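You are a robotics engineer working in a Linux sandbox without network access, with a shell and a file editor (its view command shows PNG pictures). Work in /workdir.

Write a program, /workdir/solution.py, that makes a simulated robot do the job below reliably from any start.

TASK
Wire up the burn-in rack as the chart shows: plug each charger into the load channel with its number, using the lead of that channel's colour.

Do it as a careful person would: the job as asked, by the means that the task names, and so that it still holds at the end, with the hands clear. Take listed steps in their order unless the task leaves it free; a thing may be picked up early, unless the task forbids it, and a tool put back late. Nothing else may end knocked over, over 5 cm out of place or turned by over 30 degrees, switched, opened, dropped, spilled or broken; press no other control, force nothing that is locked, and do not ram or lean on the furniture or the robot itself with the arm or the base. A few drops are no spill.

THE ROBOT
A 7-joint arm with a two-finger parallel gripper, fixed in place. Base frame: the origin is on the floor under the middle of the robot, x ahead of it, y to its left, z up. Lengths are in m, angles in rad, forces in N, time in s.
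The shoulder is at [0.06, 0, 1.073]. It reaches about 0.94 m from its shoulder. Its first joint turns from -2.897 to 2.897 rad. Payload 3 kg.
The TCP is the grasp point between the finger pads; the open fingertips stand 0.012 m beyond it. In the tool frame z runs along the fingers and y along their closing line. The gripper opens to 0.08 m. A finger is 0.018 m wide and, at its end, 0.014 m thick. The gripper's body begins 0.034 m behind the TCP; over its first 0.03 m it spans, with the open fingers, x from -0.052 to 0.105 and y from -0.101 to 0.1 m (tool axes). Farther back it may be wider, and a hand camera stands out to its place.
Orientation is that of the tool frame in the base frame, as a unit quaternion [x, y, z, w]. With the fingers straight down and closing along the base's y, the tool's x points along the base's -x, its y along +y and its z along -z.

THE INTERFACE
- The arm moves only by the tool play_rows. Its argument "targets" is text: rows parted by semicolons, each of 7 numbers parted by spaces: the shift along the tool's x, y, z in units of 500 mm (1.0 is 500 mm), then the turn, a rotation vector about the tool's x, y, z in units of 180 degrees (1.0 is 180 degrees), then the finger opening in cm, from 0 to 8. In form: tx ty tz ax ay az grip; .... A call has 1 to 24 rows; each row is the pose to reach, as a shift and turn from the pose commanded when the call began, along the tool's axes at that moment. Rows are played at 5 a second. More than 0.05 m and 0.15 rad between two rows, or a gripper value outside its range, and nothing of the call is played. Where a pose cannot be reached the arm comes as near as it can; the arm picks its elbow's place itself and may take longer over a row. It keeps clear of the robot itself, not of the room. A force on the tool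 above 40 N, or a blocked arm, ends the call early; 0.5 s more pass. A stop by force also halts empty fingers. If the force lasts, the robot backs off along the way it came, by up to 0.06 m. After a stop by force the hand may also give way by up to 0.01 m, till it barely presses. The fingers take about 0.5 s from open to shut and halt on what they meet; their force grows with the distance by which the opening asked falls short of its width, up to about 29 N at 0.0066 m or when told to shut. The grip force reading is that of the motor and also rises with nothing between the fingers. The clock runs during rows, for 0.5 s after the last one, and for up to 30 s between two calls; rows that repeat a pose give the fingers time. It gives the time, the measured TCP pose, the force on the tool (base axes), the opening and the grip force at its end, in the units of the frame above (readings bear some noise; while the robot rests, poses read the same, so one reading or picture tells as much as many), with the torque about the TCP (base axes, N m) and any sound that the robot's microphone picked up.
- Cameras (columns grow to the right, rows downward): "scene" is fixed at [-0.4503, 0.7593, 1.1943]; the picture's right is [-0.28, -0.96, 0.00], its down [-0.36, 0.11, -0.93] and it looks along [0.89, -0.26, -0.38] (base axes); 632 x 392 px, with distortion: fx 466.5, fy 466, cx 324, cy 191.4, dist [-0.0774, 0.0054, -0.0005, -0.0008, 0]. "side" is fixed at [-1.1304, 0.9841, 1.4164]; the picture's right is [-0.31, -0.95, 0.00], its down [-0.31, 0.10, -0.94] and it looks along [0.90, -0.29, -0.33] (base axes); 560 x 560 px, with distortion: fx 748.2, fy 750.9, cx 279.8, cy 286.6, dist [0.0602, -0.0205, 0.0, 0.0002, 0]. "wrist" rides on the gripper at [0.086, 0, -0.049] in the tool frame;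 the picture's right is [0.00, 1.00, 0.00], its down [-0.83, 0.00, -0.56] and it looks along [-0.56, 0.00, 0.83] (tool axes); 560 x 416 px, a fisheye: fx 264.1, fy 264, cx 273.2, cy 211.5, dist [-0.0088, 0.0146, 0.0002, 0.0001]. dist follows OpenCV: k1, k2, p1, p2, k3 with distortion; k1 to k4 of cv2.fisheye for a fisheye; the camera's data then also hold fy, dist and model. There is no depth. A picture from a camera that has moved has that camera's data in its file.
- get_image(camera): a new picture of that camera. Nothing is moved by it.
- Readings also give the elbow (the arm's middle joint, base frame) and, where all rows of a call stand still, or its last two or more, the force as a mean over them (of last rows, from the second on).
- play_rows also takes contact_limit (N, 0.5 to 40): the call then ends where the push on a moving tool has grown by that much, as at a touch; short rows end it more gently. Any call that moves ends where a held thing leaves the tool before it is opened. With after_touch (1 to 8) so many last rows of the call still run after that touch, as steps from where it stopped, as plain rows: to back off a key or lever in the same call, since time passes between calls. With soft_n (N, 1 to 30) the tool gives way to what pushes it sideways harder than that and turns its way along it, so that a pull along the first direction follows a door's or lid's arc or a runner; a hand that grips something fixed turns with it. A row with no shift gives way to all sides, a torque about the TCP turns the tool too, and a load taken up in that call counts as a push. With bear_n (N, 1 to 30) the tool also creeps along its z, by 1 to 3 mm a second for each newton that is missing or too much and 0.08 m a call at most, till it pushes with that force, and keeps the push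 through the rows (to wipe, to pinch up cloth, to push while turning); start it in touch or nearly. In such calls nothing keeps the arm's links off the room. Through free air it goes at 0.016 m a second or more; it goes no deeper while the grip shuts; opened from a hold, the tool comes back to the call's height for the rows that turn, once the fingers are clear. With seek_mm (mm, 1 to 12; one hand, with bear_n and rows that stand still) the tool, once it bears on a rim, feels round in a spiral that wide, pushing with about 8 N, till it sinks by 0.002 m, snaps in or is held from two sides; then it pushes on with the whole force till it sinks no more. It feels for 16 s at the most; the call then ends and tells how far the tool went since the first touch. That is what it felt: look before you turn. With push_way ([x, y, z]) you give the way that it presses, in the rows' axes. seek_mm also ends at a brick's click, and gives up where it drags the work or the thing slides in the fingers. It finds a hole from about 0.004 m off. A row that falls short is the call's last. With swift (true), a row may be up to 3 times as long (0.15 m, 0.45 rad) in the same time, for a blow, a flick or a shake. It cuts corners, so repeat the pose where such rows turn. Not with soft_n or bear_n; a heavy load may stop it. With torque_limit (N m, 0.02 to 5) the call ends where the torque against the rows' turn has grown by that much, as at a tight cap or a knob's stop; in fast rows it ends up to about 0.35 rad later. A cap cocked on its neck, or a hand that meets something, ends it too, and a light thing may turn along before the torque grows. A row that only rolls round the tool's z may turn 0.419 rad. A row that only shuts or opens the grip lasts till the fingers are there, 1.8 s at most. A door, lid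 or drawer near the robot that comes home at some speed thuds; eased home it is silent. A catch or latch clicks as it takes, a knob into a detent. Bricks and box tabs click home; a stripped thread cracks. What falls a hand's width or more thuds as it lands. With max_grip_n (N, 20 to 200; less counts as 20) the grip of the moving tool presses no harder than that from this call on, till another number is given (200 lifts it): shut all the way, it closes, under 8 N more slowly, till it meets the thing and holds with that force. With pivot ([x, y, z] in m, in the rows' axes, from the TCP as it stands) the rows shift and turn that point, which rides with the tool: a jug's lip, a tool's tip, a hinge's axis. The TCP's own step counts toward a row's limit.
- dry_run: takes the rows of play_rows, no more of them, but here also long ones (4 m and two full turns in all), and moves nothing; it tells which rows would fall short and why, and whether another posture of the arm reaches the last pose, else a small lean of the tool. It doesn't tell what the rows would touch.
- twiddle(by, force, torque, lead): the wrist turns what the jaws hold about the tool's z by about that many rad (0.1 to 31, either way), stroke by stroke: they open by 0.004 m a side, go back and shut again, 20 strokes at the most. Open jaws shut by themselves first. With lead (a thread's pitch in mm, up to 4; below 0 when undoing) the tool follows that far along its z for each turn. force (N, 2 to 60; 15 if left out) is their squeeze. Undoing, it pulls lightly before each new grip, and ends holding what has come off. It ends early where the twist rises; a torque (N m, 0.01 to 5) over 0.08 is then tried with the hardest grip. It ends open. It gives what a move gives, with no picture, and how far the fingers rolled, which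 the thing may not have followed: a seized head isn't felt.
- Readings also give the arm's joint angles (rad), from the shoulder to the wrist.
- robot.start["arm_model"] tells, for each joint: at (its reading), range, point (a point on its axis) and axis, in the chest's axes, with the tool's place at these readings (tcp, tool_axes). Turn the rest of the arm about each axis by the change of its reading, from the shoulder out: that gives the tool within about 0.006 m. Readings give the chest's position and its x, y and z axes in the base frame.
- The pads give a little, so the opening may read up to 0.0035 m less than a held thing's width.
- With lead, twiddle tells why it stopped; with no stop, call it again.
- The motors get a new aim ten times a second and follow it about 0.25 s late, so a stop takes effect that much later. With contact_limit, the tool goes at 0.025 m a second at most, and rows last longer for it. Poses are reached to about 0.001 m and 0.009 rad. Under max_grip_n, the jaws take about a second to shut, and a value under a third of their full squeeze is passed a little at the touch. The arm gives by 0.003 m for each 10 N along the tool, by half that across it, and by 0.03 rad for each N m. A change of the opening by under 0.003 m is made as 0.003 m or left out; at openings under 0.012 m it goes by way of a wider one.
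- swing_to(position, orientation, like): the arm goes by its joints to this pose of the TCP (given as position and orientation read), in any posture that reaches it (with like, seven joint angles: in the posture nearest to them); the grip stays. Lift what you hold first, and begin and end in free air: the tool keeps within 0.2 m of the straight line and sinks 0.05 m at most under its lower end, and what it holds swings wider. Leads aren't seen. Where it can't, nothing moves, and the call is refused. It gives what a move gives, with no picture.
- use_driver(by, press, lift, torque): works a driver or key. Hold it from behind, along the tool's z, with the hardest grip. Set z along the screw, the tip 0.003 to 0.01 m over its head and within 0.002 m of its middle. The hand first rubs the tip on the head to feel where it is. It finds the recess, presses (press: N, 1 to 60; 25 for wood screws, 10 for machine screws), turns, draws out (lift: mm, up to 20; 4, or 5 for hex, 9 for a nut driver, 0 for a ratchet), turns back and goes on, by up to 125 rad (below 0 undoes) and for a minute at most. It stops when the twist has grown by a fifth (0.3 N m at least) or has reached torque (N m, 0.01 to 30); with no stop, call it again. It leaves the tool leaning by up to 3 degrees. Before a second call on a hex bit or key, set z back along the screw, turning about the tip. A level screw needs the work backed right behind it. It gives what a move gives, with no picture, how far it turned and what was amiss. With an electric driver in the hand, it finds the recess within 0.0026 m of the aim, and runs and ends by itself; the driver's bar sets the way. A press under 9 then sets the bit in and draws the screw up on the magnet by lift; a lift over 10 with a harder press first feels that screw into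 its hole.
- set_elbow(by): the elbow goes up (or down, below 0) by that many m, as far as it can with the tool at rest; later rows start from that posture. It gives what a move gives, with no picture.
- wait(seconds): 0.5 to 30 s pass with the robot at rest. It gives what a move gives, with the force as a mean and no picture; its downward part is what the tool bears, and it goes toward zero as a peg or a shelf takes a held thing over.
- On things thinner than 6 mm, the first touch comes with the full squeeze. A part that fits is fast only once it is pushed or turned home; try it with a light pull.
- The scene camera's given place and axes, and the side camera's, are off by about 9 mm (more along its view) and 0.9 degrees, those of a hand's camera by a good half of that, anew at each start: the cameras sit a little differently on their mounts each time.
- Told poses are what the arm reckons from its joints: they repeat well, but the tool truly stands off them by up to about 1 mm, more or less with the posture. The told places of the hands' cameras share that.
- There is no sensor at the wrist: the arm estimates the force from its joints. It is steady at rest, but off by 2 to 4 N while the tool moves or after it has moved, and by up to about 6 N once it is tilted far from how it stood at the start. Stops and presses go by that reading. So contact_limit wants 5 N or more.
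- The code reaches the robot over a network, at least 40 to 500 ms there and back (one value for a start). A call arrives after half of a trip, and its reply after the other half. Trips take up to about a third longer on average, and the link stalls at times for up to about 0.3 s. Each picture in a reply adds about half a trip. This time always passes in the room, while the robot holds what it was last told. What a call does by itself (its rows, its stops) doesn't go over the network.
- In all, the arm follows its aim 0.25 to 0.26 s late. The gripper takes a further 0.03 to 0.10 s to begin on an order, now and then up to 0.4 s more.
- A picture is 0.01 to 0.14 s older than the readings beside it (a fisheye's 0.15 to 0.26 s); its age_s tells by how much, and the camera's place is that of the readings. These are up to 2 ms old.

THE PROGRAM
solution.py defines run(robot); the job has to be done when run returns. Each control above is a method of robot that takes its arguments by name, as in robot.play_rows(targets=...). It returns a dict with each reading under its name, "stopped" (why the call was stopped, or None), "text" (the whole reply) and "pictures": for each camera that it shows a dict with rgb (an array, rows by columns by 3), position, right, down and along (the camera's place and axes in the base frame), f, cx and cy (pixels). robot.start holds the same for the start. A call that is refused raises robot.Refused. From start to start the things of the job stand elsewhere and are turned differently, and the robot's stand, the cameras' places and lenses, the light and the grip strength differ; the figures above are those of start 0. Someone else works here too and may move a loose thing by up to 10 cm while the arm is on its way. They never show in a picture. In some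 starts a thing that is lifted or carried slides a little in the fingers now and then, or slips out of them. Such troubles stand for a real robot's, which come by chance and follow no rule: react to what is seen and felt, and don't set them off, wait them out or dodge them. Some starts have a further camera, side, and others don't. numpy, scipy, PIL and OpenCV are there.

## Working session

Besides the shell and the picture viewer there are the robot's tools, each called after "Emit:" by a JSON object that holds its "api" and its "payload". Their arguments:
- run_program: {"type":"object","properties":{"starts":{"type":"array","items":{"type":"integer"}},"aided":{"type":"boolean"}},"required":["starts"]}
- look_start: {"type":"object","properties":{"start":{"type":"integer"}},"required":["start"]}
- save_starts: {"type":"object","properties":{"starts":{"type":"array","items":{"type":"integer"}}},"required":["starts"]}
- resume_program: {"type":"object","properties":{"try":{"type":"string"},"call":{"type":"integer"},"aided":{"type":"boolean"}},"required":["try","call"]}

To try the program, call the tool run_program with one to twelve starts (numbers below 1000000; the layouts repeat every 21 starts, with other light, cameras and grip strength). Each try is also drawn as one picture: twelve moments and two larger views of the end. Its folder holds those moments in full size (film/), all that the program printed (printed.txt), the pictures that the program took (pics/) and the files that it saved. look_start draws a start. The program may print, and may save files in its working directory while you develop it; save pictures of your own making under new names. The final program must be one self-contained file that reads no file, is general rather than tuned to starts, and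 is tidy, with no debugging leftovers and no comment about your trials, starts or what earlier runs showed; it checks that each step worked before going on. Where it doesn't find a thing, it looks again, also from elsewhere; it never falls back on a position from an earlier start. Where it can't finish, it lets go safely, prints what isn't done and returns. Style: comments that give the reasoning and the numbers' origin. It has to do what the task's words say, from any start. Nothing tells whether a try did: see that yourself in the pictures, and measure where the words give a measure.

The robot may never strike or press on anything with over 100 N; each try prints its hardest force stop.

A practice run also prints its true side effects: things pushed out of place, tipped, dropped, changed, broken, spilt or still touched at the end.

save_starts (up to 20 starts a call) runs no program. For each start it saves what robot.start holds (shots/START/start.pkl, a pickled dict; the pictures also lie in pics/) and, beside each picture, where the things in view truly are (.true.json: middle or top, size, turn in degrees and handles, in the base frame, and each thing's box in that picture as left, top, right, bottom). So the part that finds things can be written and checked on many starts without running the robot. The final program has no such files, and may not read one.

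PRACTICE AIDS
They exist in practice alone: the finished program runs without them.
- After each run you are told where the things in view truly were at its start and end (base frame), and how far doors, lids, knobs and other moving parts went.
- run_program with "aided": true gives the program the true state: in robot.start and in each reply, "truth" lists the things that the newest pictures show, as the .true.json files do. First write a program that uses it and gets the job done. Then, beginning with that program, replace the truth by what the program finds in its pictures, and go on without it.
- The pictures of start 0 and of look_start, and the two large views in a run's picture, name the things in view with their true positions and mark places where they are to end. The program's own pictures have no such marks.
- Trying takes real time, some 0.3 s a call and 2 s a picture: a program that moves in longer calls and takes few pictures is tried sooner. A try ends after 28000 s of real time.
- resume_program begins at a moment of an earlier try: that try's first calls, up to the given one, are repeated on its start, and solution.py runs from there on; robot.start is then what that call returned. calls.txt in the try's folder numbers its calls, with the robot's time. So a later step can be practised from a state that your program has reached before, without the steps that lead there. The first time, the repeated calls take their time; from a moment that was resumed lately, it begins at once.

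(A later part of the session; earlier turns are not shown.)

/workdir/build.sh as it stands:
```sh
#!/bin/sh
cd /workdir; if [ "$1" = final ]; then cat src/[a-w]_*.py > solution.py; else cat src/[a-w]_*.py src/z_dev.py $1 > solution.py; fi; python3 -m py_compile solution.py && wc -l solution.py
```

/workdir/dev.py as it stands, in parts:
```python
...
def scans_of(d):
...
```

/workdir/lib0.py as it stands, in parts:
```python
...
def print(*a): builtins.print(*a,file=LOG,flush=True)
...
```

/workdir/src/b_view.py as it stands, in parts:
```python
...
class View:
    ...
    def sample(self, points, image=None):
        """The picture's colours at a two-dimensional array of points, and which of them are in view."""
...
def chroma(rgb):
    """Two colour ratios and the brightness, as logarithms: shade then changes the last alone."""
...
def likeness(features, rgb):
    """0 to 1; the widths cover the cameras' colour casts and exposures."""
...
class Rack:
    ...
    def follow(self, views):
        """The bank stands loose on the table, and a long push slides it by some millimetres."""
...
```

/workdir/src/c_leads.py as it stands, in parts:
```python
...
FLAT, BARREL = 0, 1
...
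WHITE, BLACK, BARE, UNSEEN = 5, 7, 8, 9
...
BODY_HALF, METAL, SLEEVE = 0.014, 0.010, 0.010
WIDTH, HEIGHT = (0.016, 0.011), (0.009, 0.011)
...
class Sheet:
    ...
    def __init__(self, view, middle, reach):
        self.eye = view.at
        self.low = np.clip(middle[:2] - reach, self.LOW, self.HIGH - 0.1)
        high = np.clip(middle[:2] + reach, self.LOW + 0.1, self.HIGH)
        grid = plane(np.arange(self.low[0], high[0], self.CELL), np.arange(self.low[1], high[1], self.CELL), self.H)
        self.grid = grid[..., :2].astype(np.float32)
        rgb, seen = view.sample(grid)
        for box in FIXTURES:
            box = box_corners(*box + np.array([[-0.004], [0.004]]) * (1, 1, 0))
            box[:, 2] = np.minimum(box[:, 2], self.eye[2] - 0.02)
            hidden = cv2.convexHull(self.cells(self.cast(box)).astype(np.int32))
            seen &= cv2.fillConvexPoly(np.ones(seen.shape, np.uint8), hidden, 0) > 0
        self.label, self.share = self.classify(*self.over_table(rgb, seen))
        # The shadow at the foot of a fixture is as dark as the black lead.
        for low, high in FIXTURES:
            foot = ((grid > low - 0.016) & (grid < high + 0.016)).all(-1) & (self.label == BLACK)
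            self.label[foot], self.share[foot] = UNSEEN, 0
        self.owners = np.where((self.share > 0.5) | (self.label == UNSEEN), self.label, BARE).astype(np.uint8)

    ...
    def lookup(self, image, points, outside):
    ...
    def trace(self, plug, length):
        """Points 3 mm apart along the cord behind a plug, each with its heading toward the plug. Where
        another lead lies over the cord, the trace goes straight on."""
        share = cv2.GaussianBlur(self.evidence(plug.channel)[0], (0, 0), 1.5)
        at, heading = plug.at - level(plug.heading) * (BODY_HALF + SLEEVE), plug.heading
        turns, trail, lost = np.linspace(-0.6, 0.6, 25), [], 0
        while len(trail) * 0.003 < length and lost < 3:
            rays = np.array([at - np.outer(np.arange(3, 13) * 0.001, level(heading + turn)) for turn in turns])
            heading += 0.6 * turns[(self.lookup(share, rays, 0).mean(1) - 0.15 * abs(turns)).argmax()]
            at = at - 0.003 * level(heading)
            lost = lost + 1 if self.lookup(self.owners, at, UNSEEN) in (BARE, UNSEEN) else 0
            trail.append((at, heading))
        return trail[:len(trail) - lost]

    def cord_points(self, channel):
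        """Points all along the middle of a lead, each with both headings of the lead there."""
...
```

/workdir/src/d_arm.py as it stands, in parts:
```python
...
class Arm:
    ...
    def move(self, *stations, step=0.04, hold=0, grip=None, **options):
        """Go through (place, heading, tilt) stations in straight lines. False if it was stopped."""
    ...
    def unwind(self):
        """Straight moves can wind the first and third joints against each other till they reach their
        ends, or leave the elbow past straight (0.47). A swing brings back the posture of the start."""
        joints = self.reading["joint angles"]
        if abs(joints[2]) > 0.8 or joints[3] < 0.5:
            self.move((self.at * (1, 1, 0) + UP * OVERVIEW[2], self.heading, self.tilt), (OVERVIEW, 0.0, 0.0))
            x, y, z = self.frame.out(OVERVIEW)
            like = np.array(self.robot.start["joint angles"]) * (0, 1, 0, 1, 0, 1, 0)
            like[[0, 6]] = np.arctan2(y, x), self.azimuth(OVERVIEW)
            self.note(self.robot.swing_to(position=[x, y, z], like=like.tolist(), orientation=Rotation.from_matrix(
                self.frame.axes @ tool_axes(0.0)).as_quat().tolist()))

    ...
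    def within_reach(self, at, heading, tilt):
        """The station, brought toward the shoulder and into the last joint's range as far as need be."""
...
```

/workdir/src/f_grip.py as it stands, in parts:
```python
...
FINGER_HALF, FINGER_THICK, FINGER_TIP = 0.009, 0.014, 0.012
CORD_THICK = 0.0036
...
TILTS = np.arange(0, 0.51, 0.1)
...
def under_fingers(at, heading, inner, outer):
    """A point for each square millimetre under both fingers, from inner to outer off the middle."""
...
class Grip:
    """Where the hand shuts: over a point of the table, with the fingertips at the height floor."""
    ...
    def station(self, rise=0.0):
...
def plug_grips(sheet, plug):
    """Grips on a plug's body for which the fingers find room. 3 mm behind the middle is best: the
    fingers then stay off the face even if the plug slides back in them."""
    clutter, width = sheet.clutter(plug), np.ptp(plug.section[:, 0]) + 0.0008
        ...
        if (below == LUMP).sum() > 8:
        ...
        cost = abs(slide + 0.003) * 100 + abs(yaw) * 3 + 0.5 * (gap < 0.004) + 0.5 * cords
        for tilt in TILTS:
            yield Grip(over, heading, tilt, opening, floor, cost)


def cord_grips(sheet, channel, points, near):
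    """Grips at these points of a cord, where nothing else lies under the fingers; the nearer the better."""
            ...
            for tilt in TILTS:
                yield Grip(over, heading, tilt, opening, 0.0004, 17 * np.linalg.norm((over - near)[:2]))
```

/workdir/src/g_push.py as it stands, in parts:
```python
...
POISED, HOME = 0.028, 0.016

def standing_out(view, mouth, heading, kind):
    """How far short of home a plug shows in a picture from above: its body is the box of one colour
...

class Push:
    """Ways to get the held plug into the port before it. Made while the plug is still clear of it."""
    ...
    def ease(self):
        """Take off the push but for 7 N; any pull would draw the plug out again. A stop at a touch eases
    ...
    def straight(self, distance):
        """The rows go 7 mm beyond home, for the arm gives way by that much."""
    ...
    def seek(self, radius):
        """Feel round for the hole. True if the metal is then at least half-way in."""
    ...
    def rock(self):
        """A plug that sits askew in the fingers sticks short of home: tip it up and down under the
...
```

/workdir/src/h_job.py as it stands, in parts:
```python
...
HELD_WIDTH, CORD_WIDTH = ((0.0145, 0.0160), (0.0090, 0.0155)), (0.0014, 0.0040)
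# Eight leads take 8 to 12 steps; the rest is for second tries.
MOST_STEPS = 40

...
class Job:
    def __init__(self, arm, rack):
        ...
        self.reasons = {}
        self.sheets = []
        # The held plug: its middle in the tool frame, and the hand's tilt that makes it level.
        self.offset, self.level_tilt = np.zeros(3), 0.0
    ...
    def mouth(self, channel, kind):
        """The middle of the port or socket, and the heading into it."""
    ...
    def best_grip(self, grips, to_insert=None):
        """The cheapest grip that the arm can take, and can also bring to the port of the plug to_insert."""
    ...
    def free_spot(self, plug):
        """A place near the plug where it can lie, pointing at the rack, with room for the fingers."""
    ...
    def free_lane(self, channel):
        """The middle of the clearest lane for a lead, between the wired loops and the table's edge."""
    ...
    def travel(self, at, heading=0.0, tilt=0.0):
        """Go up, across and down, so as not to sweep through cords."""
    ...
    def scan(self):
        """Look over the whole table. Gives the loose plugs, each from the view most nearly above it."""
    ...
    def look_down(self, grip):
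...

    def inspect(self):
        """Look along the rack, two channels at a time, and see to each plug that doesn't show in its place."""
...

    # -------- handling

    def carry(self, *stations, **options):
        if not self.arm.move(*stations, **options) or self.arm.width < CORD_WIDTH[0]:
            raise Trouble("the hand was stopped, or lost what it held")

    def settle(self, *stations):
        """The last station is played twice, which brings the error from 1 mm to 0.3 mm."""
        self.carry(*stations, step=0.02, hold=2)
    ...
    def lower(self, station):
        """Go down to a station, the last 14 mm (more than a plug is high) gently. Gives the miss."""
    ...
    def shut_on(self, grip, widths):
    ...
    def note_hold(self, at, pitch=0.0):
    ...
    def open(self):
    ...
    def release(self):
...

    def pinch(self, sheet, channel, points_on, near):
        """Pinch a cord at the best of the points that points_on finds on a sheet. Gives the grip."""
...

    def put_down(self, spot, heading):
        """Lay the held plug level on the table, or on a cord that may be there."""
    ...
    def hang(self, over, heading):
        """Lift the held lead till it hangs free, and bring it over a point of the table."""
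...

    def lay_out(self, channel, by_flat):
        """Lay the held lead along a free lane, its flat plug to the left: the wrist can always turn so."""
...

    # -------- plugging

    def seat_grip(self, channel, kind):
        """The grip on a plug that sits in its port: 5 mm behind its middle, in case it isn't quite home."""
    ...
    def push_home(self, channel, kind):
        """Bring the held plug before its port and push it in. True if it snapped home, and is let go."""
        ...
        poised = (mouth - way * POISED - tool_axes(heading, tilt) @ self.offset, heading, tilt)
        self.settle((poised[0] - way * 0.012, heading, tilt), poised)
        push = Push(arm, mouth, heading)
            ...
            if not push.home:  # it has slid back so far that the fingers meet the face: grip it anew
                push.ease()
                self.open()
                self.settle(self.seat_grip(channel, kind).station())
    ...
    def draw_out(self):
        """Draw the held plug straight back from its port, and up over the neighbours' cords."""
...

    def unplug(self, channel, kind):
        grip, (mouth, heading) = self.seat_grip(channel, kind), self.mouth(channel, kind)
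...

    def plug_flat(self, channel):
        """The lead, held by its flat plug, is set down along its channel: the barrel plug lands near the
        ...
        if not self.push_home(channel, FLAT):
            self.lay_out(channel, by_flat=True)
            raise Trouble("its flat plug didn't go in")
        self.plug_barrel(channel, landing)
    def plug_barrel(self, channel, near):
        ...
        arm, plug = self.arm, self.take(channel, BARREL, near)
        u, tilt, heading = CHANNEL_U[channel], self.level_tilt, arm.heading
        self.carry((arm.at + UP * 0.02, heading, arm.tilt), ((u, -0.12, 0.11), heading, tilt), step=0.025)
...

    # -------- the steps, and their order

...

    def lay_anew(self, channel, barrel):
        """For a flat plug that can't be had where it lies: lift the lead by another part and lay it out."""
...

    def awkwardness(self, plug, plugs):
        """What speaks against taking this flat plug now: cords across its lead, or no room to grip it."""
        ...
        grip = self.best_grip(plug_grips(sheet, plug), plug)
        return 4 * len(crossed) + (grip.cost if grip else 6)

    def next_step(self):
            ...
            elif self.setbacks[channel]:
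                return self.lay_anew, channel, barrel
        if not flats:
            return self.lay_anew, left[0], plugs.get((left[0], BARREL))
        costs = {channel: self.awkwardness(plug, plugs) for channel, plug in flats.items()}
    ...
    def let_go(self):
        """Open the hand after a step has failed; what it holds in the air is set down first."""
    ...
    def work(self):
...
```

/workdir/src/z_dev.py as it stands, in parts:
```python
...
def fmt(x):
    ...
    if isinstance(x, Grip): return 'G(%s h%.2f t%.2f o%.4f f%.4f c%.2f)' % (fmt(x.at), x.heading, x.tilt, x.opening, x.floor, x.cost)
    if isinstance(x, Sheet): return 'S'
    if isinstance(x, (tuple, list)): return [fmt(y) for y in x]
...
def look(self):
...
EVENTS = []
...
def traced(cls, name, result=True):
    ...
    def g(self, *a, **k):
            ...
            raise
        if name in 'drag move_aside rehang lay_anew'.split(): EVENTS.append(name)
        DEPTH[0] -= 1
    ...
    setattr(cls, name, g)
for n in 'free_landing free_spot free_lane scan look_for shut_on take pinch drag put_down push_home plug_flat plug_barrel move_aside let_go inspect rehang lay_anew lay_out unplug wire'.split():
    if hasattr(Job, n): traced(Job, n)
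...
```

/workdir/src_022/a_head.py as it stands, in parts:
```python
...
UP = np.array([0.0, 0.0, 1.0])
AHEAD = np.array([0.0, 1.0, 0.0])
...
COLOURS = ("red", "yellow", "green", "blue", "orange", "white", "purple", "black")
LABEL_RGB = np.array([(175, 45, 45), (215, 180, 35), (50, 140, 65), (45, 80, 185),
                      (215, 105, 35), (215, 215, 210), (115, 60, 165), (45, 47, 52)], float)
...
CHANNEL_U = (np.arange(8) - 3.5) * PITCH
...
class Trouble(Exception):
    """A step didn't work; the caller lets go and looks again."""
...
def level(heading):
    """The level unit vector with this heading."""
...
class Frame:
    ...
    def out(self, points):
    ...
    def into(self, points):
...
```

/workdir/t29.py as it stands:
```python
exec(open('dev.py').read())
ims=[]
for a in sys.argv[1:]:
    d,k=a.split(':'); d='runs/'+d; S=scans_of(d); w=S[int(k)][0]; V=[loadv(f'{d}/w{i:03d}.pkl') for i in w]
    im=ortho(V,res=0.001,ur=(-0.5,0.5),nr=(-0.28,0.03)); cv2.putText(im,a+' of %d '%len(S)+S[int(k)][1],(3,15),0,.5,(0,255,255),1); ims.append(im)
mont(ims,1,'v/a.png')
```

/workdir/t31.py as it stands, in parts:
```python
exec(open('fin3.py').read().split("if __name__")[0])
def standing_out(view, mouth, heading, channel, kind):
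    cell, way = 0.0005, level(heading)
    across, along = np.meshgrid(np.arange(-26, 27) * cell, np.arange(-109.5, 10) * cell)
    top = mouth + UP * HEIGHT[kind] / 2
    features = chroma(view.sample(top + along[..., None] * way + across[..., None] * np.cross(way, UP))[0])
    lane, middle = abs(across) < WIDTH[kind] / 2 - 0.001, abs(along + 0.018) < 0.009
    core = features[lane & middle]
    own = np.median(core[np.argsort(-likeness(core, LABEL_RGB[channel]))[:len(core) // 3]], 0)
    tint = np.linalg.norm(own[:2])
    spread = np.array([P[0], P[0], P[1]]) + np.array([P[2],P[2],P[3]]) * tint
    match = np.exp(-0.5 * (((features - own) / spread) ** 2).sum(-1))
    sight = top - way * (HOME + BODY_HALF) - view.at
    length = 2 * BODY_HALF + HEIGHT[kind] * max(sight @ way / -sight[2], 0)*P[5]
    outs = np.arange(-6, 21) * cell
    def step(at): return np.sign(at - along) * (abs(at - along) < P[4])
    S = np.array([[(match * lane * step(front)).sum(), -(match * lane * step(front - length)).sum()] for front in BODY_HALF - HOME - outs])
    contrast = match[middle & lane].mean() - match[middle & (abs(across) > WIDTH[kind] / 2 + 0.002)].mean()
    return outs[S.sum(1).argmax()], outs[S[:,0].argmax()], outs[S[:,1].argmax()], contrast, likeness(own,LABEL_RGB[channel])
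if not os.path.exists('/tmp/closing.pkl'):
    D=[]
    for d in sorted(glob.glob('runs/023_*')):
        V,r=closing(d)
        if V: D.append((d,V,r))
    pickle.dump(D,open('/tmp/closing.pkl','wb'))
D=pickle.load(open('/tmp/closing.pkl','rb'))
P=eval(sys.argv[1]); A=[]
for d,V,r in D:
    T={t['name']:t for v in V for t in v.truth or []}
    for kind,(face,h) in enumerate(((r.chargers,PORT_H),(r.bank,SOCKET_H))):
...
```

```bash
cd /workdir && cp -r src src_023 && python3 - <<'E'
import re
def sub(f,a,b,n=1):
    s=open(f).read(); assert s.count(a)>=1,(f,a); open(f,'w').write(s.replace(a,b,n))
def between(f,a,b,new):
    s=open(f).read(); i=s.index(a); j=s.index(b,i); open(f,'w').write(s[:i]+new+s[j:])

# ---- seating check
between('src/g_push.py','def standing_out','class Push','''def standing_out(view, mouth, heading, channel, kind):
    """How far short of HOME a plug shows in a picture from above: its body is the box of one colour
    that stands out from its surround. Infinite if there is no such box before the mouth."""
    cell, way = 0.0005, level(heading)
    across, along = np.meshgrid(np.arange(-26, 27) * cell, np.arange(-109.5, 10) * cell)
    top = mouth + UP * HEIGHT[kind] / 2
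    features = chroma(view.sample(top + along[..., None] * way + across[..., None] * np.cross(way, UP))[0])
    lane, middle = abs(across) < WIDTH[kind] / 2 - 0.001, abs(along + 0.018) < 0.009
    # Another cord may lie over the plug, so only the likeliest third of the cells give its colour.
    core = features[lane & middle]
    own = np.median(core[np.argsort(-likeness(core, LABEL_RGB[channel]))[:len(core) // 3]], 0)
    # Shade dims a plug toward the face: the stronger its tint, the less its brightness counts.
    spread = np.array([0.12, 0.12, 0.25]) + np.array([0.25, 0.25, 0.4]) * np.linalg.norm(own[:2])
    match = np.exp(-0.5 * (((features - own) / spread) ** 2).sum(-1))
    if match[middle & lane].mean() - match[middle & (abs(across) > WIDTH[kind] / 2 + 0.002)].mean() < 0.2:
        return np.inf
    # From behind, the lit part of the rear face shows too, and makes the body look longer.
    sight = top - way * (HOME + BODY_HALF) - view.at
    length = 2 * BODY_HALF + 0.8 * HEIGHT[kind] * max(sight @ way / -sight[2], 0)

    def edge(at):
        return (match * lane * np.sign(at - along) * (abs(at - along) < 0.003)).sum()

    return max(np.arange(-6, 21) * cell,
               key=lambda out: edge(BODY_HALF - HOME - out) - edge(BODY_HALF - HOME - out - length))


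''')

# ---- grips on any part of a lead
between('src/f_grip.py','def cord_grips','for tilt in TILTS:\n                yield Grip(over, heading, tilt, opening, 0.0004','''def cord_grips(sheet, channel, points, ends, opening=0.012):
    """Grips at these points of a cord, where nothing lies under the fingers and no other lead between
    them; the nearer to one of the ends, the better."""
    clutter = sheet.clutter()
    for over, heading in points:
        below = sheet.lookup(clutter, under_fingers(over, heading, opening / 2 - 0.0015,
                                                    opening / 2 + FINGER_THICK + 0.001), 0)
        middle, between = (sheet.lookup(sheet.owners, under_fingers(over, heading, 0, half), BARE)
                           for half in (0.002, opening / 2))
        if (below > 0).sum() < 12 and (middle == channel).mean() > 0.5 and (between[between != channel] < BARE).sum() < 25:
            cost = 17 * min(np.linalg.norm((over - end)[:2]) for end in ends)
            ''')
s=open('src/f_grip.py').read()
s=s.replace("0.0004, 17 * np.linalg.norm((over - near)[:2]))\n","0.0004, cost)\n")
s=s.rstrip('\n')+'''


def lead_grips(sheet, channel):
    """Grips on any part of a lead. Held by a plug, all of it hangs straight; held by its cord, it hangs
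    double; both strands at once are the last resort."""
    plugs, points = sheet.plugs(channel).values(), sheet.cord_points(channel)
    ends = [plug.at for plug in plugs] or [sheet.eye]
    groups = [(1 - plug.kind, plug_grips(sheet, plug)) for plug in plugs]
    groups += [(extra, cord_grips(sheet, channel, points, ends, opening))
               for extra, opening in ((3, 0.012), (7, 0.028), (8, 0.05))]
    for extra, grips in groups:
        for grip in grips:
            grip.cost += extra
            yield grip


'''
open('src/f_grip.py','w').write(s)

sub('src/c_leads.py','self.eye = view.at\n','self.eye, self.middle = view.at, middle\n')
sub('src/c_leads.py','and lost < 3:','and lost < 5:')
sub('src/d_arm.py','abs(joints[2]) > 0.8','abs(joints[2]) > 0.5')

J='src/h_job.py'
sub(J,'MOST_STEPS = 40','MOST_STEPS = 60')
sub(J,"        self.sheets = []\n","        self.sheets, self.seized = [], []\n")
between(J,'    def inspect(self):','    # -------- handling','''    def look_at_ports(self, u):
        """From here the camera looks straight down on the sockets, and past the open fingers at the ports."""
        self.arm.grip = 0.08
        self.travel(*self.arm.within_reach((u, 0.07, 0.16), 0.0, 0.0))
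        view = self.arm.look()
        self.rack.follow([view])
        return view

    def gap(self, view, channel, kind):
        return standing_out(view, *self.mouth(channel, kind), channel, kind)

''')
between(J,'    def pinch(self','    def put_down','''    def choose(self, grips_on, sheets):
        """The best of the grips that grips_on finds on these sheets, chosen again from right above it."""
        for closer in (True, False):
            grip = self.best_grip(grip for sheet in sheets for grip in grips_on(sheet))
            if not grip:
                raise Trouble("there is no room to grip its lead")
            sheets = [self.look_down(grip)] if closer else []
        return grip

    def drag(self, sheet, plug):
        """Draw a plug to a free spot by the cord behind it. Gives that spot."""
        grip = self.choose(lambda seen: cord_grips(seen, plug.channel, seen.trace(plug, 0.11)[4::2], [plug.at]), [sheet])
        self.shut_on(grip, CORD_WIDTH)
        spot = self.free_spot(plug)
        goal = spot - AHEAD * np.linalg.norm((plug.at - grip.at)[:2])
        goal[1], goal[2] = max(goal[1], -0.21), grip.at[2]
        self.carry(grip.station(0.015), (goal + UP * 0.015, 0.0, grip.tilt), step=0.012)
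        self.lower((goal + UP * CORD_THICK, 0.0, grip.tilt))
        self.release()
        return spot

    def seize(self, channel):
        """Grip a lead by whatever part can be had; by choice not where that was tried before."""
        def grips_on(sheet):
            for grip in lead_grips(sheet, channel):
                grip.cost += 10 * abs(grip.at[0] - sheet.middle[0])
                grip.cost += 4 * sum(np.linalg.norm(grip.at - at) < 0.015 for at in self.seized)
                yield grip

        grip = self.choose(grips_on, self.sheets)
        self.seized.append(grip.at)
        self.shut_on(grip, (CORD_WIDTH[0], grip.opening))
        self.note_hold(self.arm.at * (1, 1, 0) + UP * 0.005)

''')
between(J,'    def lay_out(self','    # -------- plugging','''    def lay_out(self, channel, way, heading):
        """Lay the held lead along a free lane."""
        middle = self.free_lane(channel)
        self.hang(middle - 0.08 * level(way), heading)
        at, heading, tilt = self.arm.within_reach(middle + 0.12 * level(way) + UP * 0.04, heading, self.level_tilt)
        self.carry((at, heading, tilt), step=0.015)
        self.put_down(at, heading)

''')
between(J,'        self.settle((poised[0] - way * 0.012','        push.ease()\n        self.seated','''        # The cord hangs down the bank's face and would be pinched under the plug's shoulder. It tends to
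        # the left by itself, so the plug comes down to the right of it and brushes it further that way.
        lead_in = [(0.022, -0.004, 0), (-0.016, -0.001, 0)] if kind == BARREL else [(0, -0.012, 0)]
        self.settle(*((poised[0] + by, heading, tilt) for by in lead_in), poised)
        push = Push(arm, mouth, heading)
        push.straight(POISED - HOME)
        if not push.home and (push.seek(4) or push.seek(8)):
            push.rock()
''')
between(J,'    def unplug(self','    def plug_flat','''    def grip_seated(self, channel, kind):
        grip, (mouth, heading) = self.seat_grip(channel, kind), self.mouth(channel, kind)
        self.arm.grip = grip.opening
        self.travel(*grip.station(0.045))
        try:
            self.shut_on(grip, HELD_WIDTH[kind])
        except Trouble:
            self.seated[channel, kind] = self.arm.width > WIDTH[kind] - 0.003
            self.release()
            raise
        self.note_hold(mouth - level(heading) * HOME)

    def unplug(self, channel, kind):
        self.grip_seated(channel, kind)
        self.seated[channel, kind] = False
        self.draw_out()

    def press(self, channel, kind, gap):
        self.grip_seated(channel, kind)
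        push = Push(self.arm, *self.mouth(channel, kind))
        push.straight(gap + 0.001)
        push.ease()
        self.release()

    def inspect(self):
        """Look along the rack, two channels at a time. A plug that stands out is pressed home, and one
        that isn't there counts as loose again."""
        self.arm.sounds.clear()
        for pair in np.arange(8).reshape(4, 2):
            view = self.look_at_ports(CHANNEL_U[pair].mean())
            for channel, kind in itertools.product(pair, (FLAT, BARREL)):
                gap = self.gap(view, channel, kind)
                if self.seated[channel, kind] and gap > (HOME_GAP if kind == FLAT else 2 * HOME_GAP):
                    with contextlib.suppress(Trouble):
                        self.press(channel, kind, min(gap, METAL))

''')
sub(J,"            self.lay_out(channel, by_flat=True)\n","            self.lay_out(channel, np.pi / 2, np.pi / 2)\n")
between(J,'        u, tilt, heading = CHANNEL_U[channel], self.level_tilt, arm.heading','    # -------- the steps','''        above, heading = np.array([CHANNEL_U[channel], -0.06, 0.11]), arm.heading
        self.carry((arm.at + UP * 0.02, heading, arm.tilt), (above - AHEAD * 0.06, heading, self.level_tilt), step=0.025)
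        for last in (False, True):
            self.carry((above, 0.0, self.level_tilt), hold=2)
            self.rack.follow([arm.look()])
            self.carry((above + (0.03, 0.015, 0), 0.0, self.level_tilt))
            if not self.push_home(channel, BARREL):
                self.carry((above, 0.0, self.level_tilt), step=0.015)
                self.put_down(plug.at + AHEAD * 0.02, heading)
                raise Trouble("its barrel plug didn't go in")
            # A plug snaps 3.5 mm short of home, so it can do so with a cord pinched under it.
            if last or self.gap(self.look_at_ports(above[0]), channel, BARREL) < HOME_GAP:
                break
            self.unplug(channel, BARREL)

''')
between(J,'    def lay_anew(self','    def awkwardness','''    def lay_anew(self, channel):
        """For a flat plug that can't be had where it lies: lift the lead by any part and lay it out."""
        self.setbacks[channel] += 1
        if self.seated[channel, BARREL]:
            self.unplug(channel, BARREL)
        else:
            self.seize(channel)
        self.lay_out(channel, -np.pi / 2, 0.0)

''')
sub(J,"return self.lay_anew, channel, barrel","return self.lay_anew, channel")
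sub(J,"return self.lay_anew, left[0], plugs.get((left[0], BARREL))","return self.lay_anew, left[0]")
sub(J,"return 4 * len(crossed)","return 12 * len(crossed)")
sub(J,"# Eight leads take","# Plugs that are home show a gap of -1 mm, give or take 0.6 mm.\nHOME_GAP = 0.0004\n# Eight leads take")
sub(J,'''        if not self.arm.move(*stations, **options) or self.arm.width < CORD_WIDTH[0]:
            raise Trouble("the hand was stopped, or lost what it held")
''','''        if not self.arm.move(*stations, **options) or self.arm.width < CORD_WIDTH[0]:
            raise Trouble("the hand was stopped, or lost what it held")
        if np.linalg.norm(self.arm.at - stations[-1][0]) > 0.015:
            raise Trouble("the arm fell short")
''')
sub('src/z_dev.py',"take pinch drag","take seize choose gap press drag")
sub('src/z_dev.py',"'drag move_aside rehang lay_anew'","'drag move_aside rehang lay_anew press unplug'")
sub('src/z_dev.py',"if isinstance(x, Sheet): return 'S'","if isinstance(x, (Sheet, View)): return 'S'")
E
./build.sh; for s in 14 16 17; do grep -nE "^ > (wire|lay_anew)|TROUBLE|> scan" runs/023_start$s/log.txt | awk '/TROUBLE/ && !d {print; c++; if(c>4) d=1}' | cut -c1-100; done; grep -n -B12 -m1 "TROUBLE shut_on" runs/023_start14/log.txt | cut -c1-90 | head -3
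```

```text
1554 solution.py
366:       ! TROUBLE take its barrel plug can't be gripped
394:   ! TROUBLE take its barrel plug can't be gripped
651:     ! TROUBLE shut_on the fingers shut to 0.0101 m
677:     ! TROUBLE shut_on the fingers shut to 0.0101 m
703:     ! TROUBLE shut_on the fingers shut to 0.0085 m
439:     ! TROUBLE shut_on the fingers shut to 0.0101 m
479:   ! TROUBLE take its flat plug can't be gripped
521:   ! TROUBLE take its barrel plug can't be gripped
694:     ! TROUBLE shut_on the fingers shut to 0.0101 m
720:     ! TROUBLE shut_on the fingers shut to 0.0085 m
516:       ! TROUBLE pinch there is no room to grip its cord
538:       ! TROUBLE pinch there is no room to grip its cord
596:     ! TROUBLE shut_on the fingers shut to 0.0171 m
614:   ! TROUBLE pinch there is no room to grip its cord
632:   ! TROUBLE pinch there is no room to grip its cord
639- > wire 0 [-0.0567, -0.1557, 0.0045] 
640-   > take 0 0 [-0.0567, -0.1557, 0.0045] 
641-     > look_for 0 0 [-0.0567, -0.1557, 0.0045] 
```

```bash
cd /workdir && sed -n 625,639p runs/023_start14/log.txt | cut -c1-100; grep -n -B14 -m1 "> wire 4" runs/023_start16/log.txt | cut -c1-60 | head -4;  awk '/> scan/{n++} n==9' runs/023_start17/log.txt | cut -c1-80 | head -12
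cat > /tmp/b.py <<'E'
job.seated[1:] = True
def state(c):
    for t in TRUTH[0]:
        if t['name'].startswith(COLOURS[c]) and 'plug' in t['name']: builtins.print('  ', t['name'], fmt(arm.frame.into(t['centre'])), t['foot_top_z'], end='')
    builtins.print()
job.scan(); state(0)
for way,heading in ((-np.pi/2,0.0),(-np.pi/2,-np.pi/2),(-np.pi/2,0.0),(np.pi/2,np.pi/2)):
    try:
        job.seize(0); builtins.print('held', arm.width, way, heading)
        job.lay_out(0, way, heading)
    except Trouble as t:
        builtins.print(t); job.let_go()
    builtins.print(fmt(job.scan())); state(0)
E
python3 mkres.py runs/023_start14 /tmp/b.py
```

```text
         #420 t779 2 at [155.6, -20.1, 39.8] miss 4.5 h-0.00 t0.09 q7 -0.22 F [2.6, -7.9, 1.2] w 0.0
         #421 t781 3 at [155.7, -20.2, 39.7] miss 0.1 h0.00 t0.10 q7 -0.23 F [1.8, -1.9, -1.3] w 0.0
         #422 t782 3 at [154.8, -18.4, 99.2] miss 2.1 h0.00 t0.10 q7 -0.12 F [0.4, -0.1, -1.4] w 0.0
       < push_home True
 > scan 
   #423 t785 9 at [322.2, -120.2, 171.1] miss 1.3 h-0.01 t-0.00 q7 -0.14 F [1.5, 0.4, -1.0] w 0.0301
   look w107 [0.3216, -0.1204, 0.1709] t 784.8
   #425 t787 8 at [100.9, -119.8, 169.2] miss 1.1 h0.00 t-0.00 q7 0.30 F [0.9, -0.3, -0.9] w 0.0301 
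   look w108 [0.1003, -0.1197, 0.1693] t 787.3
   #427 t790 8 at [-117.4, -120.2, 169.7] miss 1.1 h-0.00 t0.00 q7 0.64 F [1.3, -0.3, -0.3] w 0.0301
   look w109 [-0.1178, -0.1201, 0.1696] t 790.1
   #429 t793 8 at [-337.6, -120.3, 169.3] miss 1.1 h-0.00 t-0.00 q7 0.89 F [1.3, 0.3, -0.4] w 0.0301
   look w110 [-0.3381, -0.12, 0.1695] t 792.9
 < scan {'[0, 0]': 'P(red flat [-0.0567, -0.1557, 0.0045] h-0.20 p0.00 r0.00 m0.08)', '[0, 1]': 'P(r
 > wire 0 [-0.0567, -0.1557, 0.0045] 
413-         #275 t572 1 at [-93.3, -19.3, 40.0] miss 0.0 h-
414-         #276 t573 3 at [-93.2, -19.1, 39.1] miss 0.9 h-
415-         #277 t575 3 at [-93.3, -19.1, 98.9] miss 0.2 h-
416-       < push_home True
 > scan 
   #342 t730 11 at [357.7, -119.6, 169.6] miss 0.7 h0.00 t0.00 q7 -0.54 F [0.3, 
   look w086 [0.3578, -0.1199, 0.1694] t 730.3
   #344 t734 8 at [136.9, -119.1, 169.7] miss 1.0 h0.00 t-0.01 q7 -0.08 F [-1.0,
   look w087 [0.1372, -0.1194, 0.17] t 733.5
   #346 t737 8 at [-82.5, -118.7, 170.3] miss 1.4 h-0.00 t0.00 q7 0.34 F [0.4, -
   look w088 [-0.0824, -0.119, 0.1703] t 737.1
   #348 t741 8 at [-303.2, -119.7, 169.9] miss 0.6 h-0.00 t0.00 q7 0.70 F [-0.6,
   look w089 [-0.3029, -0.1197, 0.1695] t 740.9
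 < scan {'[6, 0]': 'P(purple flat [0.078, -0.1931, 0.0045] h-1.86 p0.00 r0.00 m0
 > wire 6 [0.078, -0.1931, 0.0045] 
   > take 6 0 [0.078, -0.1931, 0.0045] 
1576 solution.py
```

Emit:
{"api": "resume_program", "payload": {"try": "023_start14", "call": 422, "aided": true}}

```text
start 14: the program ran to its end; ended at 967 s after 98 calls; force stops 0; side effects: none; picture: runs/026_start14/film.png
truly, at the start (base frame, m): red lead middle [0.097, 0.378, 0.742]; red flat plug middle [0.133, 0.464, 0.745], turned -36.0 degrees; red barrel plug middle [0.167, 0.441, 0.745], turned -35.0 degrees; yellow lead middle [-0.109, 0.693, 0.742]; yellow flat plug middle [-0.041, 0.757, 0.745], turned -60.0 degrees; yellow barrel plug middle [-0.02, 0.722, 0.745], turned -60.0 degrees; green lead middle [0.209, 0.413, 0.742]; green flat plug middle [0.245, 0.499, 0.745], turned -35.0 degrees; green barrel plug middle [0.278, 0.476, 0.745], turned -35.0 degrees; blue lead middle [-0.025, 0.567, 0.742]; blue flat plug middle [0.021, 0.648, 0.745], turned -42.0 degrees; blue barrel plug middle [0.051, 0.621, 0.745], turned -42.0 degrees; orange lead middle [0.321, 0.204, 0.742]; orange flat plug middle [0.336, 0.296, 0.745], turned -22.0 degrees; orange barrel plug middle [0.374, 0.281, 0.745], turned -22.0 degrees; white lead middle [0.122, 0.459, 0.742]
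truly, at the end (base frame, m): red lead middle [0.172, 0.411, 0.745]; red flat plug middle [0.297, 0.362, 0.746], turned 89.0 degrees; red barrel plug middle [0.114, 0.535, 0.748], turned -148.0 degrees; yellow lead middle [0.16, 0.652, 0.787]; yellow flat plug middle [0.229, 0.717, 0.852], turned -45.0 degrees; yellow barrel plug middle [0.163, 0.65, 0.772], turned -44.0 degrees; green lead middle [0.189, 0.629, 0.787]; green flat plug middle [0.271, 0.673, 0.851], turned -49.0 degrees; green barrel plug middle [0.206, 0.607, 0.771], turned -45.0 degrees; blue lead middle [0.243, 0.566, 0.785]; blue flat plug middle [0.316, 0.63, 0.852], turned -45.0 degrees; blue barrel plug middle [0.25, 0.563, 0.772], turned -45.0 degrees; orange lead middle [0.286, 0.522, 0.785]; orange flat plug middle [0.36, 0.586, 0.852], turned -45.0 degrees; orange barrel plug middle [0.294, 0.519, 0.772], turned -45.0 degrees; white lead middle [0.334, 0.477, 0.787]
   red flat plug [-0.0517, -0.1578, 0.0102] [0.738, 0.763]   red barrel plug [-0.0058, -0.1614, 0.0042] [0.74, 0.751]
held 0.0085 -1.5707963267948966 0.0
{'[0, 0]': 'P(red flat [0.3077, -0.1296, 0.0045] h0.17 p0.00 r0.00 m0.05)', '[0, 1]': 'P(red barrel [0.1227, -0.192, 0.0055] h1.23 p0.00 r0.01 m0.08)'}
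   red flat plug [0.3089, -0.13, 0.0042] [0.74, 0.749]   red barrel plug [0.1229, -0.1927, 0.0042] [0.74, 0.751]
held 0.0101 -1.5707963267948966 -1.5707963267948966
{'[0, 1]': 'P(red barrel [0.1288, -0.1239, 0.0069] h-2.05 p0.00 r0.35 m0.10)', '[0, 0]': 'P(red flat [-0.0954, -0.1459, 0.0045] h2.90 p0.00 r0.00 m0.06)'}
   red flat plug [-0.0941, -0.1464, 0.0052] [0.739, 0.753]   red barrel plug [0.1286, -0.1248, 0.0072] [0.738, 0.757]
held 0.0152 -1.5707963267948966 0.0
{'[0, 0]': 'P(red flat [0.0788, -0.1561, 0.0045] h-0.03 p0.00 r0.00 m0.05)', '[0, 1]': 'P(red barrel [-0.0954, -0.2215, 0.0059] h0.86 p0.00 r0.07 m0.08)'}
   red flat plug [0.0798, -0.1566, 0.0062] [0.739, 0.755]   red barrel plug [-0.095, -0.2221, 0.0042] [0.74, 0.751]
held 0.0101 1.5707963267948966 1.5707963267948966
{'[0, 1]': 'P(red barrel [-0.1078, -0.1306, 0.0055] h1.41 p0.00 r0.01 m0.06)', '[0, 0]': 'P(red flat [0.1447, -0.1236, 0.0045] h-0.83 p0.00 r0.00 m0.04)'}
   red flat plug [0.1449, -0.1241, 0.0052] [0.739, 0.753]   red barrel plug [-0.1068, -0.1309, 0.0072] [0.739, 0.757]
```

```bash
cd /workdir && python3 t29.py 026_start14:0 026_start14:1 026_start14:2 026_start14:3 026_start14:4; grep -E "choose|look w" runs/026_start14/log.txt | grep "<" | cut -c1-120
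```

```text
   < choose G([-0.0527, -0.1577, 0.0166] h-0.04 t0.10 o0.0233 f0.0038 c0.95)
   < choose G([0.1273, -0.1943, 0.0138] h1.23 t0.10 o0.0233 f0.0010 c0.01)
   < choose G([-0.0941, -0.1427, 0.0138] h2.89 t0.10 o0.0280 f0.0010 c1.00)
   < choose G([-0.0922, -0.2252, 0.0138] h0.86 t0.10 o0.0236 f0.0010 c0.00)
```

View /workdir/v/a.png

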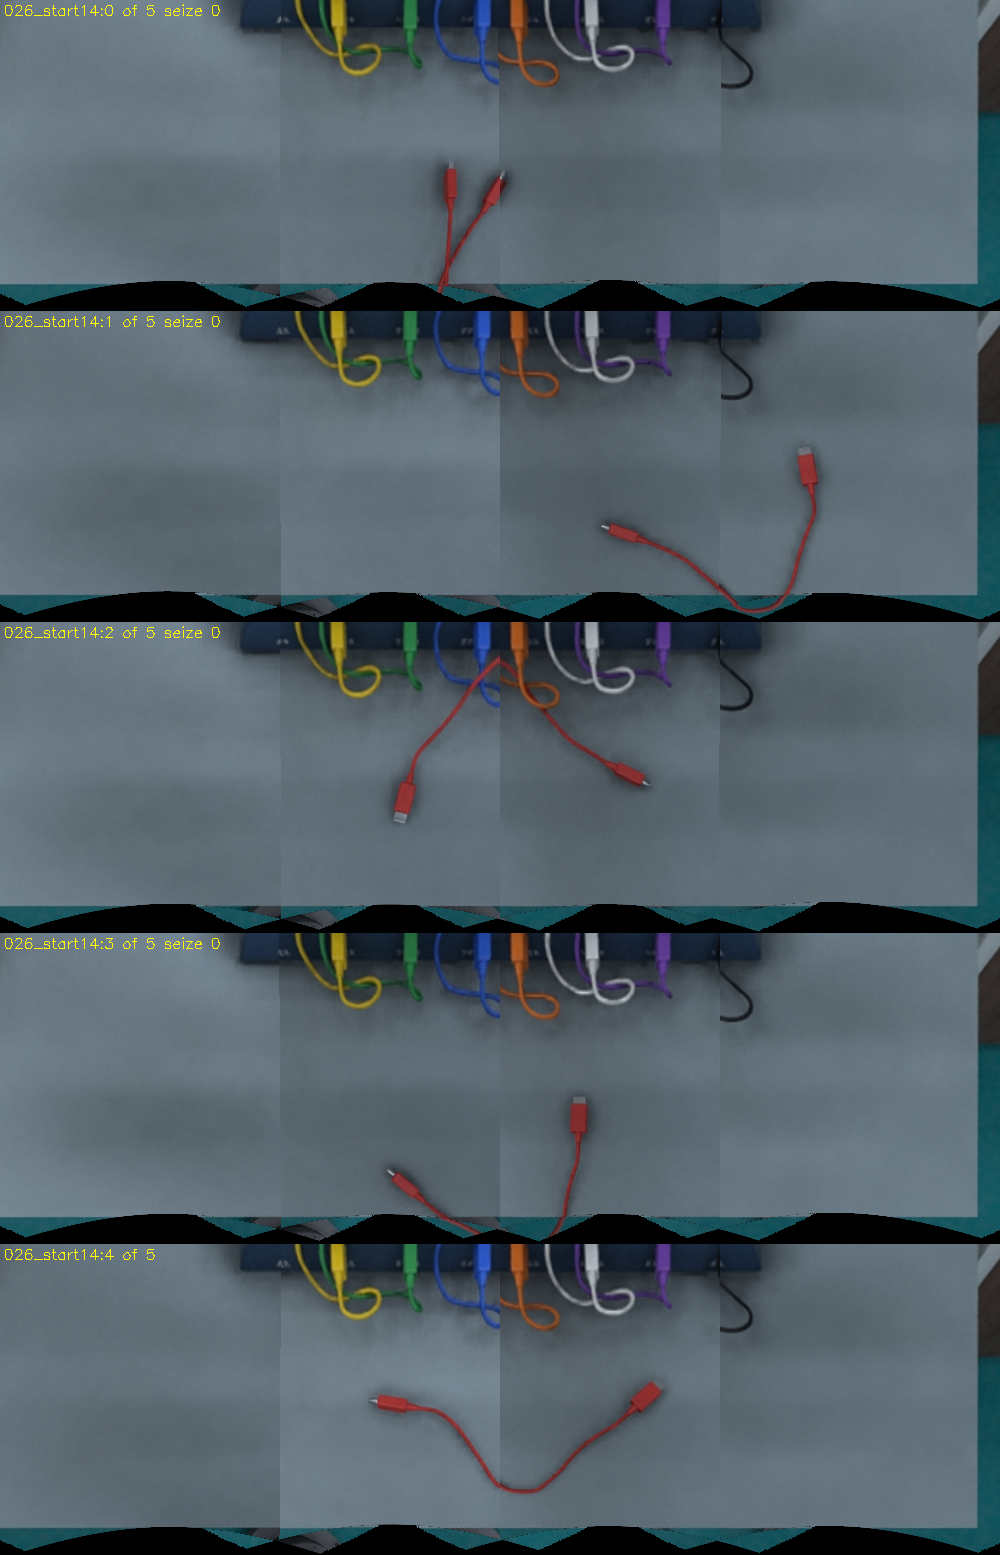

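```bash
cd /workdir && cat > ed.py <<'E'
def sub(f,a,b,n=1):
    s=open(f).read(); assert s.count(a)>=1,(f,a); open(f,'w').write(s.replace(a,b,n))
def between(f,a,b,new):
    s=open(f).read(); i=s.index(a); j=s.index(b,i); open(f,'w').write(s[:i]+new+s[j:])
J='src/h_job.py'
E
python3 - <<'E'
exec(open('/workdir/ed.py').read())
between(J,'    def lay_out(self','    # -------- plugging','''    def lay_out(self, channel):
        """Lay the held lead along a free lane, to the left and to the right by turns. Untwisted like
        this, its cord also tips over a flat plug that stood on edge."""
        middle, heading = self.free_lane(channel), np.pi / 2 * (-1) ** self.setbacks[channel]
        self.hang(middle - 0.08 * level(heading), heading)
        at, heading, tilt = self.arm.within_reach(middle + 0.12 * level(heading) + UP * 0.04, heading, self.level_tilt)
        self.carry((at, heading, tilt), step=0.015)
        self.put_down(at, heading)

''')
sub(J,"self.lay_out(channel, np.pi / 2, np.pi / 2)","self.lay_out(channel)")
sub(J,"self.lay_out(channel, -np.pi / 2, 0.0)","self.lay_out(channel)")
E
cat > /tmp/b.py <<'E'
job.seated[1:] = True
job.work(); builtins.print(job.seated.all(), *EVENTS)
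E
python3 mkres.py runs/023_start14 /tmp/b.py
```

```text
1566 solution.py
```

Emit:
{"api": "resume_program", "payload": {"try": "023_start14", "call": 422, "aided": true}}

```text
start 14: the program ran to its end; ended at 1009 s after 129 calls; force stops 0; side effects: none; picture: runs/027_start14/film.png
truly, at the start (base frame, m): red lead middle [0.097, 0.378, 0.742]; red flat plug middle [0.133, 0.464, 0.745], turned -36.0 degrees; red barrel plug middle [0.167, 0.441, 0.745], turned -35.0 degrees; yellow lead middle [-0.109, 0.693, 0.742]; yellow flat plug middle [-0.041, 0.757, 0.745], turned -60.0 degrees; yellow barrel plug middle [-0.02, 0.722, 0.745], turned -60.0 degrees; green lead middle [0.209, 0.413, 0.742]; green flat plug middle [0.245, 0.499, 0.745], turned -35.0 degrees; green barrel plug middle [0.278, 0.476, 0.745], turned -35.0 degrees; blue lead middle [-0.025, 0.567, 0.742]; blue flat plug middle [0.021, 0.648, 0.745], turned -42.0 degrees; blue barrel plug middle [0.051, 0.621, 0.745], turned -42.0 degrees; orange lead middle [0.321, 0.204, 0.742]; orange flat plug middle [0.336, 0.296, 0.745], turned -22.0 degrees; orange barrel plug middle [0.374, 0.281, 0.745], turned -22.0 degrees; white lead middle [0.122, 0.459, 0.742]
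truly, at the end (base frame, m): red lead middle [0.12, 0.693, 0.783]; red flat plug middle [0.185, 0.761, 0.852], turned -45.0 degrees; red barrel plug middle [0.119, 0.695, 0.772], turned 0.0 degrees; yellow lead middle [0.16, 0.652, 0.787]; yellow flat plug middle [0.229, 0.717, 0.852], turned -45.0 degrees; yellow barrel plug middle [0.163, 0.65, 0.772], turned -44.0 degrees; green lead middle [0.191, 0.628, 0.787]; green flat plug middle [0.272, 0.674, 0.852], turned -45.0 degrees; green barrel plug middle [0.206, 0.607, 0.771], turned -45.0 degrees; blue lead middle [0.243, 0.566, 0.785]; blue flat plug middle [0.316, 0.63, 0.852], turned -45.0 degrees; blue barrel plug middle [0.25, 0.563, 0.772], turned -45.0 degrees; orange lead middle [0.286, 0.522, 0.785]; orange flat plug middle [0.36, 0.586, 0.852], turned -45.0 degrees; orange barrel plug middle [0.294, 0.519, 0.772], turned -45.0 degrees; white lead middle [0.334, 0.477, 0.787]
True [#15 shut_on: the fingers shut to 0.0101 m] [#32 shut_on: the fingers shut to 0.0101 m] lay_anew press
```

```bash
cd /workdir && python3 - <<'E'
exec(open('dev.py').read())
for k,s in enumerate(scans_of('runs/023_start17')[:12]): print(k,s)
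E
grep -n "#34[01] \|#339 " runs/023_start17/log.txt | cut -c1-100
cat > /tmp/b.py <<'E'
job.seated[[0,1,2,3,4,7]] = True
job.work(); builtins.print(job.seated.all(), *EVENTS)
E
python3 mkres.py runs/023_start17 /tmp/b.py
```

```text
0 ([9, 10, 11, 12], 'wire 1 [-0.39', [])
1 ([20, 21, 22, 23], 'move_aside 3 ', [2, 3])
2 ([26, 27, 28, 29], 'wire 0 [-0.17', [2, 3])
3 ([37, 38, 39, 40], 'wire 2 [-0.01', [2, 3, 0, 1])
4 ([48, 49, 50, 51], 'wire 3 [-0.32', [2, 3, 0, 1, 4, 5])
5 ([59, 60, 61, 62], 'wire 4 [0.179', [2, 3, 0, 1, 4, 5, 6, 7])
6 ([70, 71, 72, 73], 'wire 7 [0.094', [2, 3, 0, 1, 4, 5, 6, 7, 8, 9])
7 ([81, 82, 83, 84], 'wire 6 [0.078', [2, 3, 0, 1, 4, 5, 6, 7, 8, 9, 14, 15])
8 ([86, 87, 88, 89], 'wire 6 [0.078', [2, 3, 0, 1, 4, 5, 6, 7, 8, 9, 14, 15])
9 ([91, 92, 93, 94], 'lay_anew 6 P(', [2, 3, 0, 1, 4, 5, 6, 7, 8, 9, 14, 15])
10 ([96, 97, 98, 99], 'wire 6 [0.052', [2, 3, 0, 1, 4, 5, 6, 7, 8, 9, 14, 15])
11 ([102, 103, 104, 105], 'lay_anew 5 P(', [2, 3, 0, 1, 4, 5, 6, 7, 8, 9, 14, 15])
518:   #340 t726 3 at [8.6, -132.3, 148.7] miss 0.4 h0.00 t0.00 q7 0.19 F [0.5, -0.7, -0.7] w 0.0301
519:   #341 t727 3 at [8.1, -132.4, 208.9] miss 0.5 h0.00 t0.00 q7 0.19 F [-0.9, -0.6, -1.6] w 0.030
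1566 solution.py
```

Emit:
{"api": "resume_program", "payload": {"try": "023_start17", "call": 341, "aided": true}}

```text
start 17: the program ran to its end; ended at 1810 s after 498 calls; force stops 1, the hardest at 40 N; side effects: none; picture: runs/028_start17/film.png
truly, at the start (base frame, m): red lead middle [0.226, 0.48, 0.743]; red flat plug middle [0.223, 0.573, 0.745], turned -8.0 degrees; red barrel plug middle [0.261, 0.566, 0.746], turned -12.0 degrees; yellow lead middle [0.145, 0.705, 0.742]; yellow flat plug middle [0.136, 0.798, 0.745], turned -7.0 degrees; yellow barrel plug middle [0.176, 0.793, 0.745], turned -7.0 degrees; green lead middle [0.328, 0.407, 0.742]; green flat plug middle [0.371, 0.491, 0.745], turned -40.0 degrees; green barrel plug middle [0.402, 0.465, 0.745], turned -40.0 degrees; blue lead middle [0.125, 0.632, 0.743]; blue flat plug middle [0.193, 0.695, 0.745], turned -60.0 degrees; blue barrel plug middle [0.214, 0.661, 0.745], turned -60.0 degrees; orange lead middle [0.492, 0.27, 0.744]; orange flat plug middle [0.513, 0.361, 0.745], turned -27.0 degrees; orange barrel plug middle [0.548, 0.344, 0.746], turned -23.0 degrees; white lead middle [0.274, 0.494, 0.743]
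truly, at the end (base frame, m): red lead middle [0.256, 0.682, 0.786]; red flat plug middle [0.326, 0.761, 0.852], turned -45.0 degrees; red barrel plug middle [0.266, 0.676, 0.772], turned -44.0 degrees; yellow lead middle [0.299, 0.641, 0.788]; yellow flat plug middle [0.37, 0.717, 0.852], turned -45.0 degrees; yellow barrel plug middle [0.31, 0.633, 0.772], turned -44.0 degrees; green lead middle [0.343, 0.598, 0.787]; green flat plug middle [0.414, 0.674, 0.852], turned -45.0 degrees; green barrel plug middle [0.355, 0.59, 0.772], turned -43.0 degrees; blue lead middle [0.386, 0.558, 0.787]; blue flat plug middle [0.458, 0.63, 0.852], turned -45.0 degrees; blue barrel plug middle [0.4, 0.546, 0.772], turned -43.0 degrees; orange lead middle [0.436, 0.503, 0.784]; orange flat plug middle [0.502, 0.586, 0.852], turned -45.0 degrees; orange barrel plug middle [0.444, 0.503, 0.771], turned -43.0 degrees; white lead middle [0.506, 0.453, 0.809]
True [#10 choose: there is no room to grip its lead] [#22 choose: there is no room to grip its lead] lay_anew [#108 plug_barrel: its barrel plug didn't go in] swing lay_anew [#177 plug_flat: its flat plug didn't go in] lay_anew [#216 shut_on: the fingers shut to 0.0168 m] unplug press [#302 shut_on: the fingers shut to 0.0168 m] lay_anew [#338 look_for: its flat plug isn't in sight] swing [#405 shut_on: the fingers shut to 0.0021 m] swing press press unplug rehang
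```

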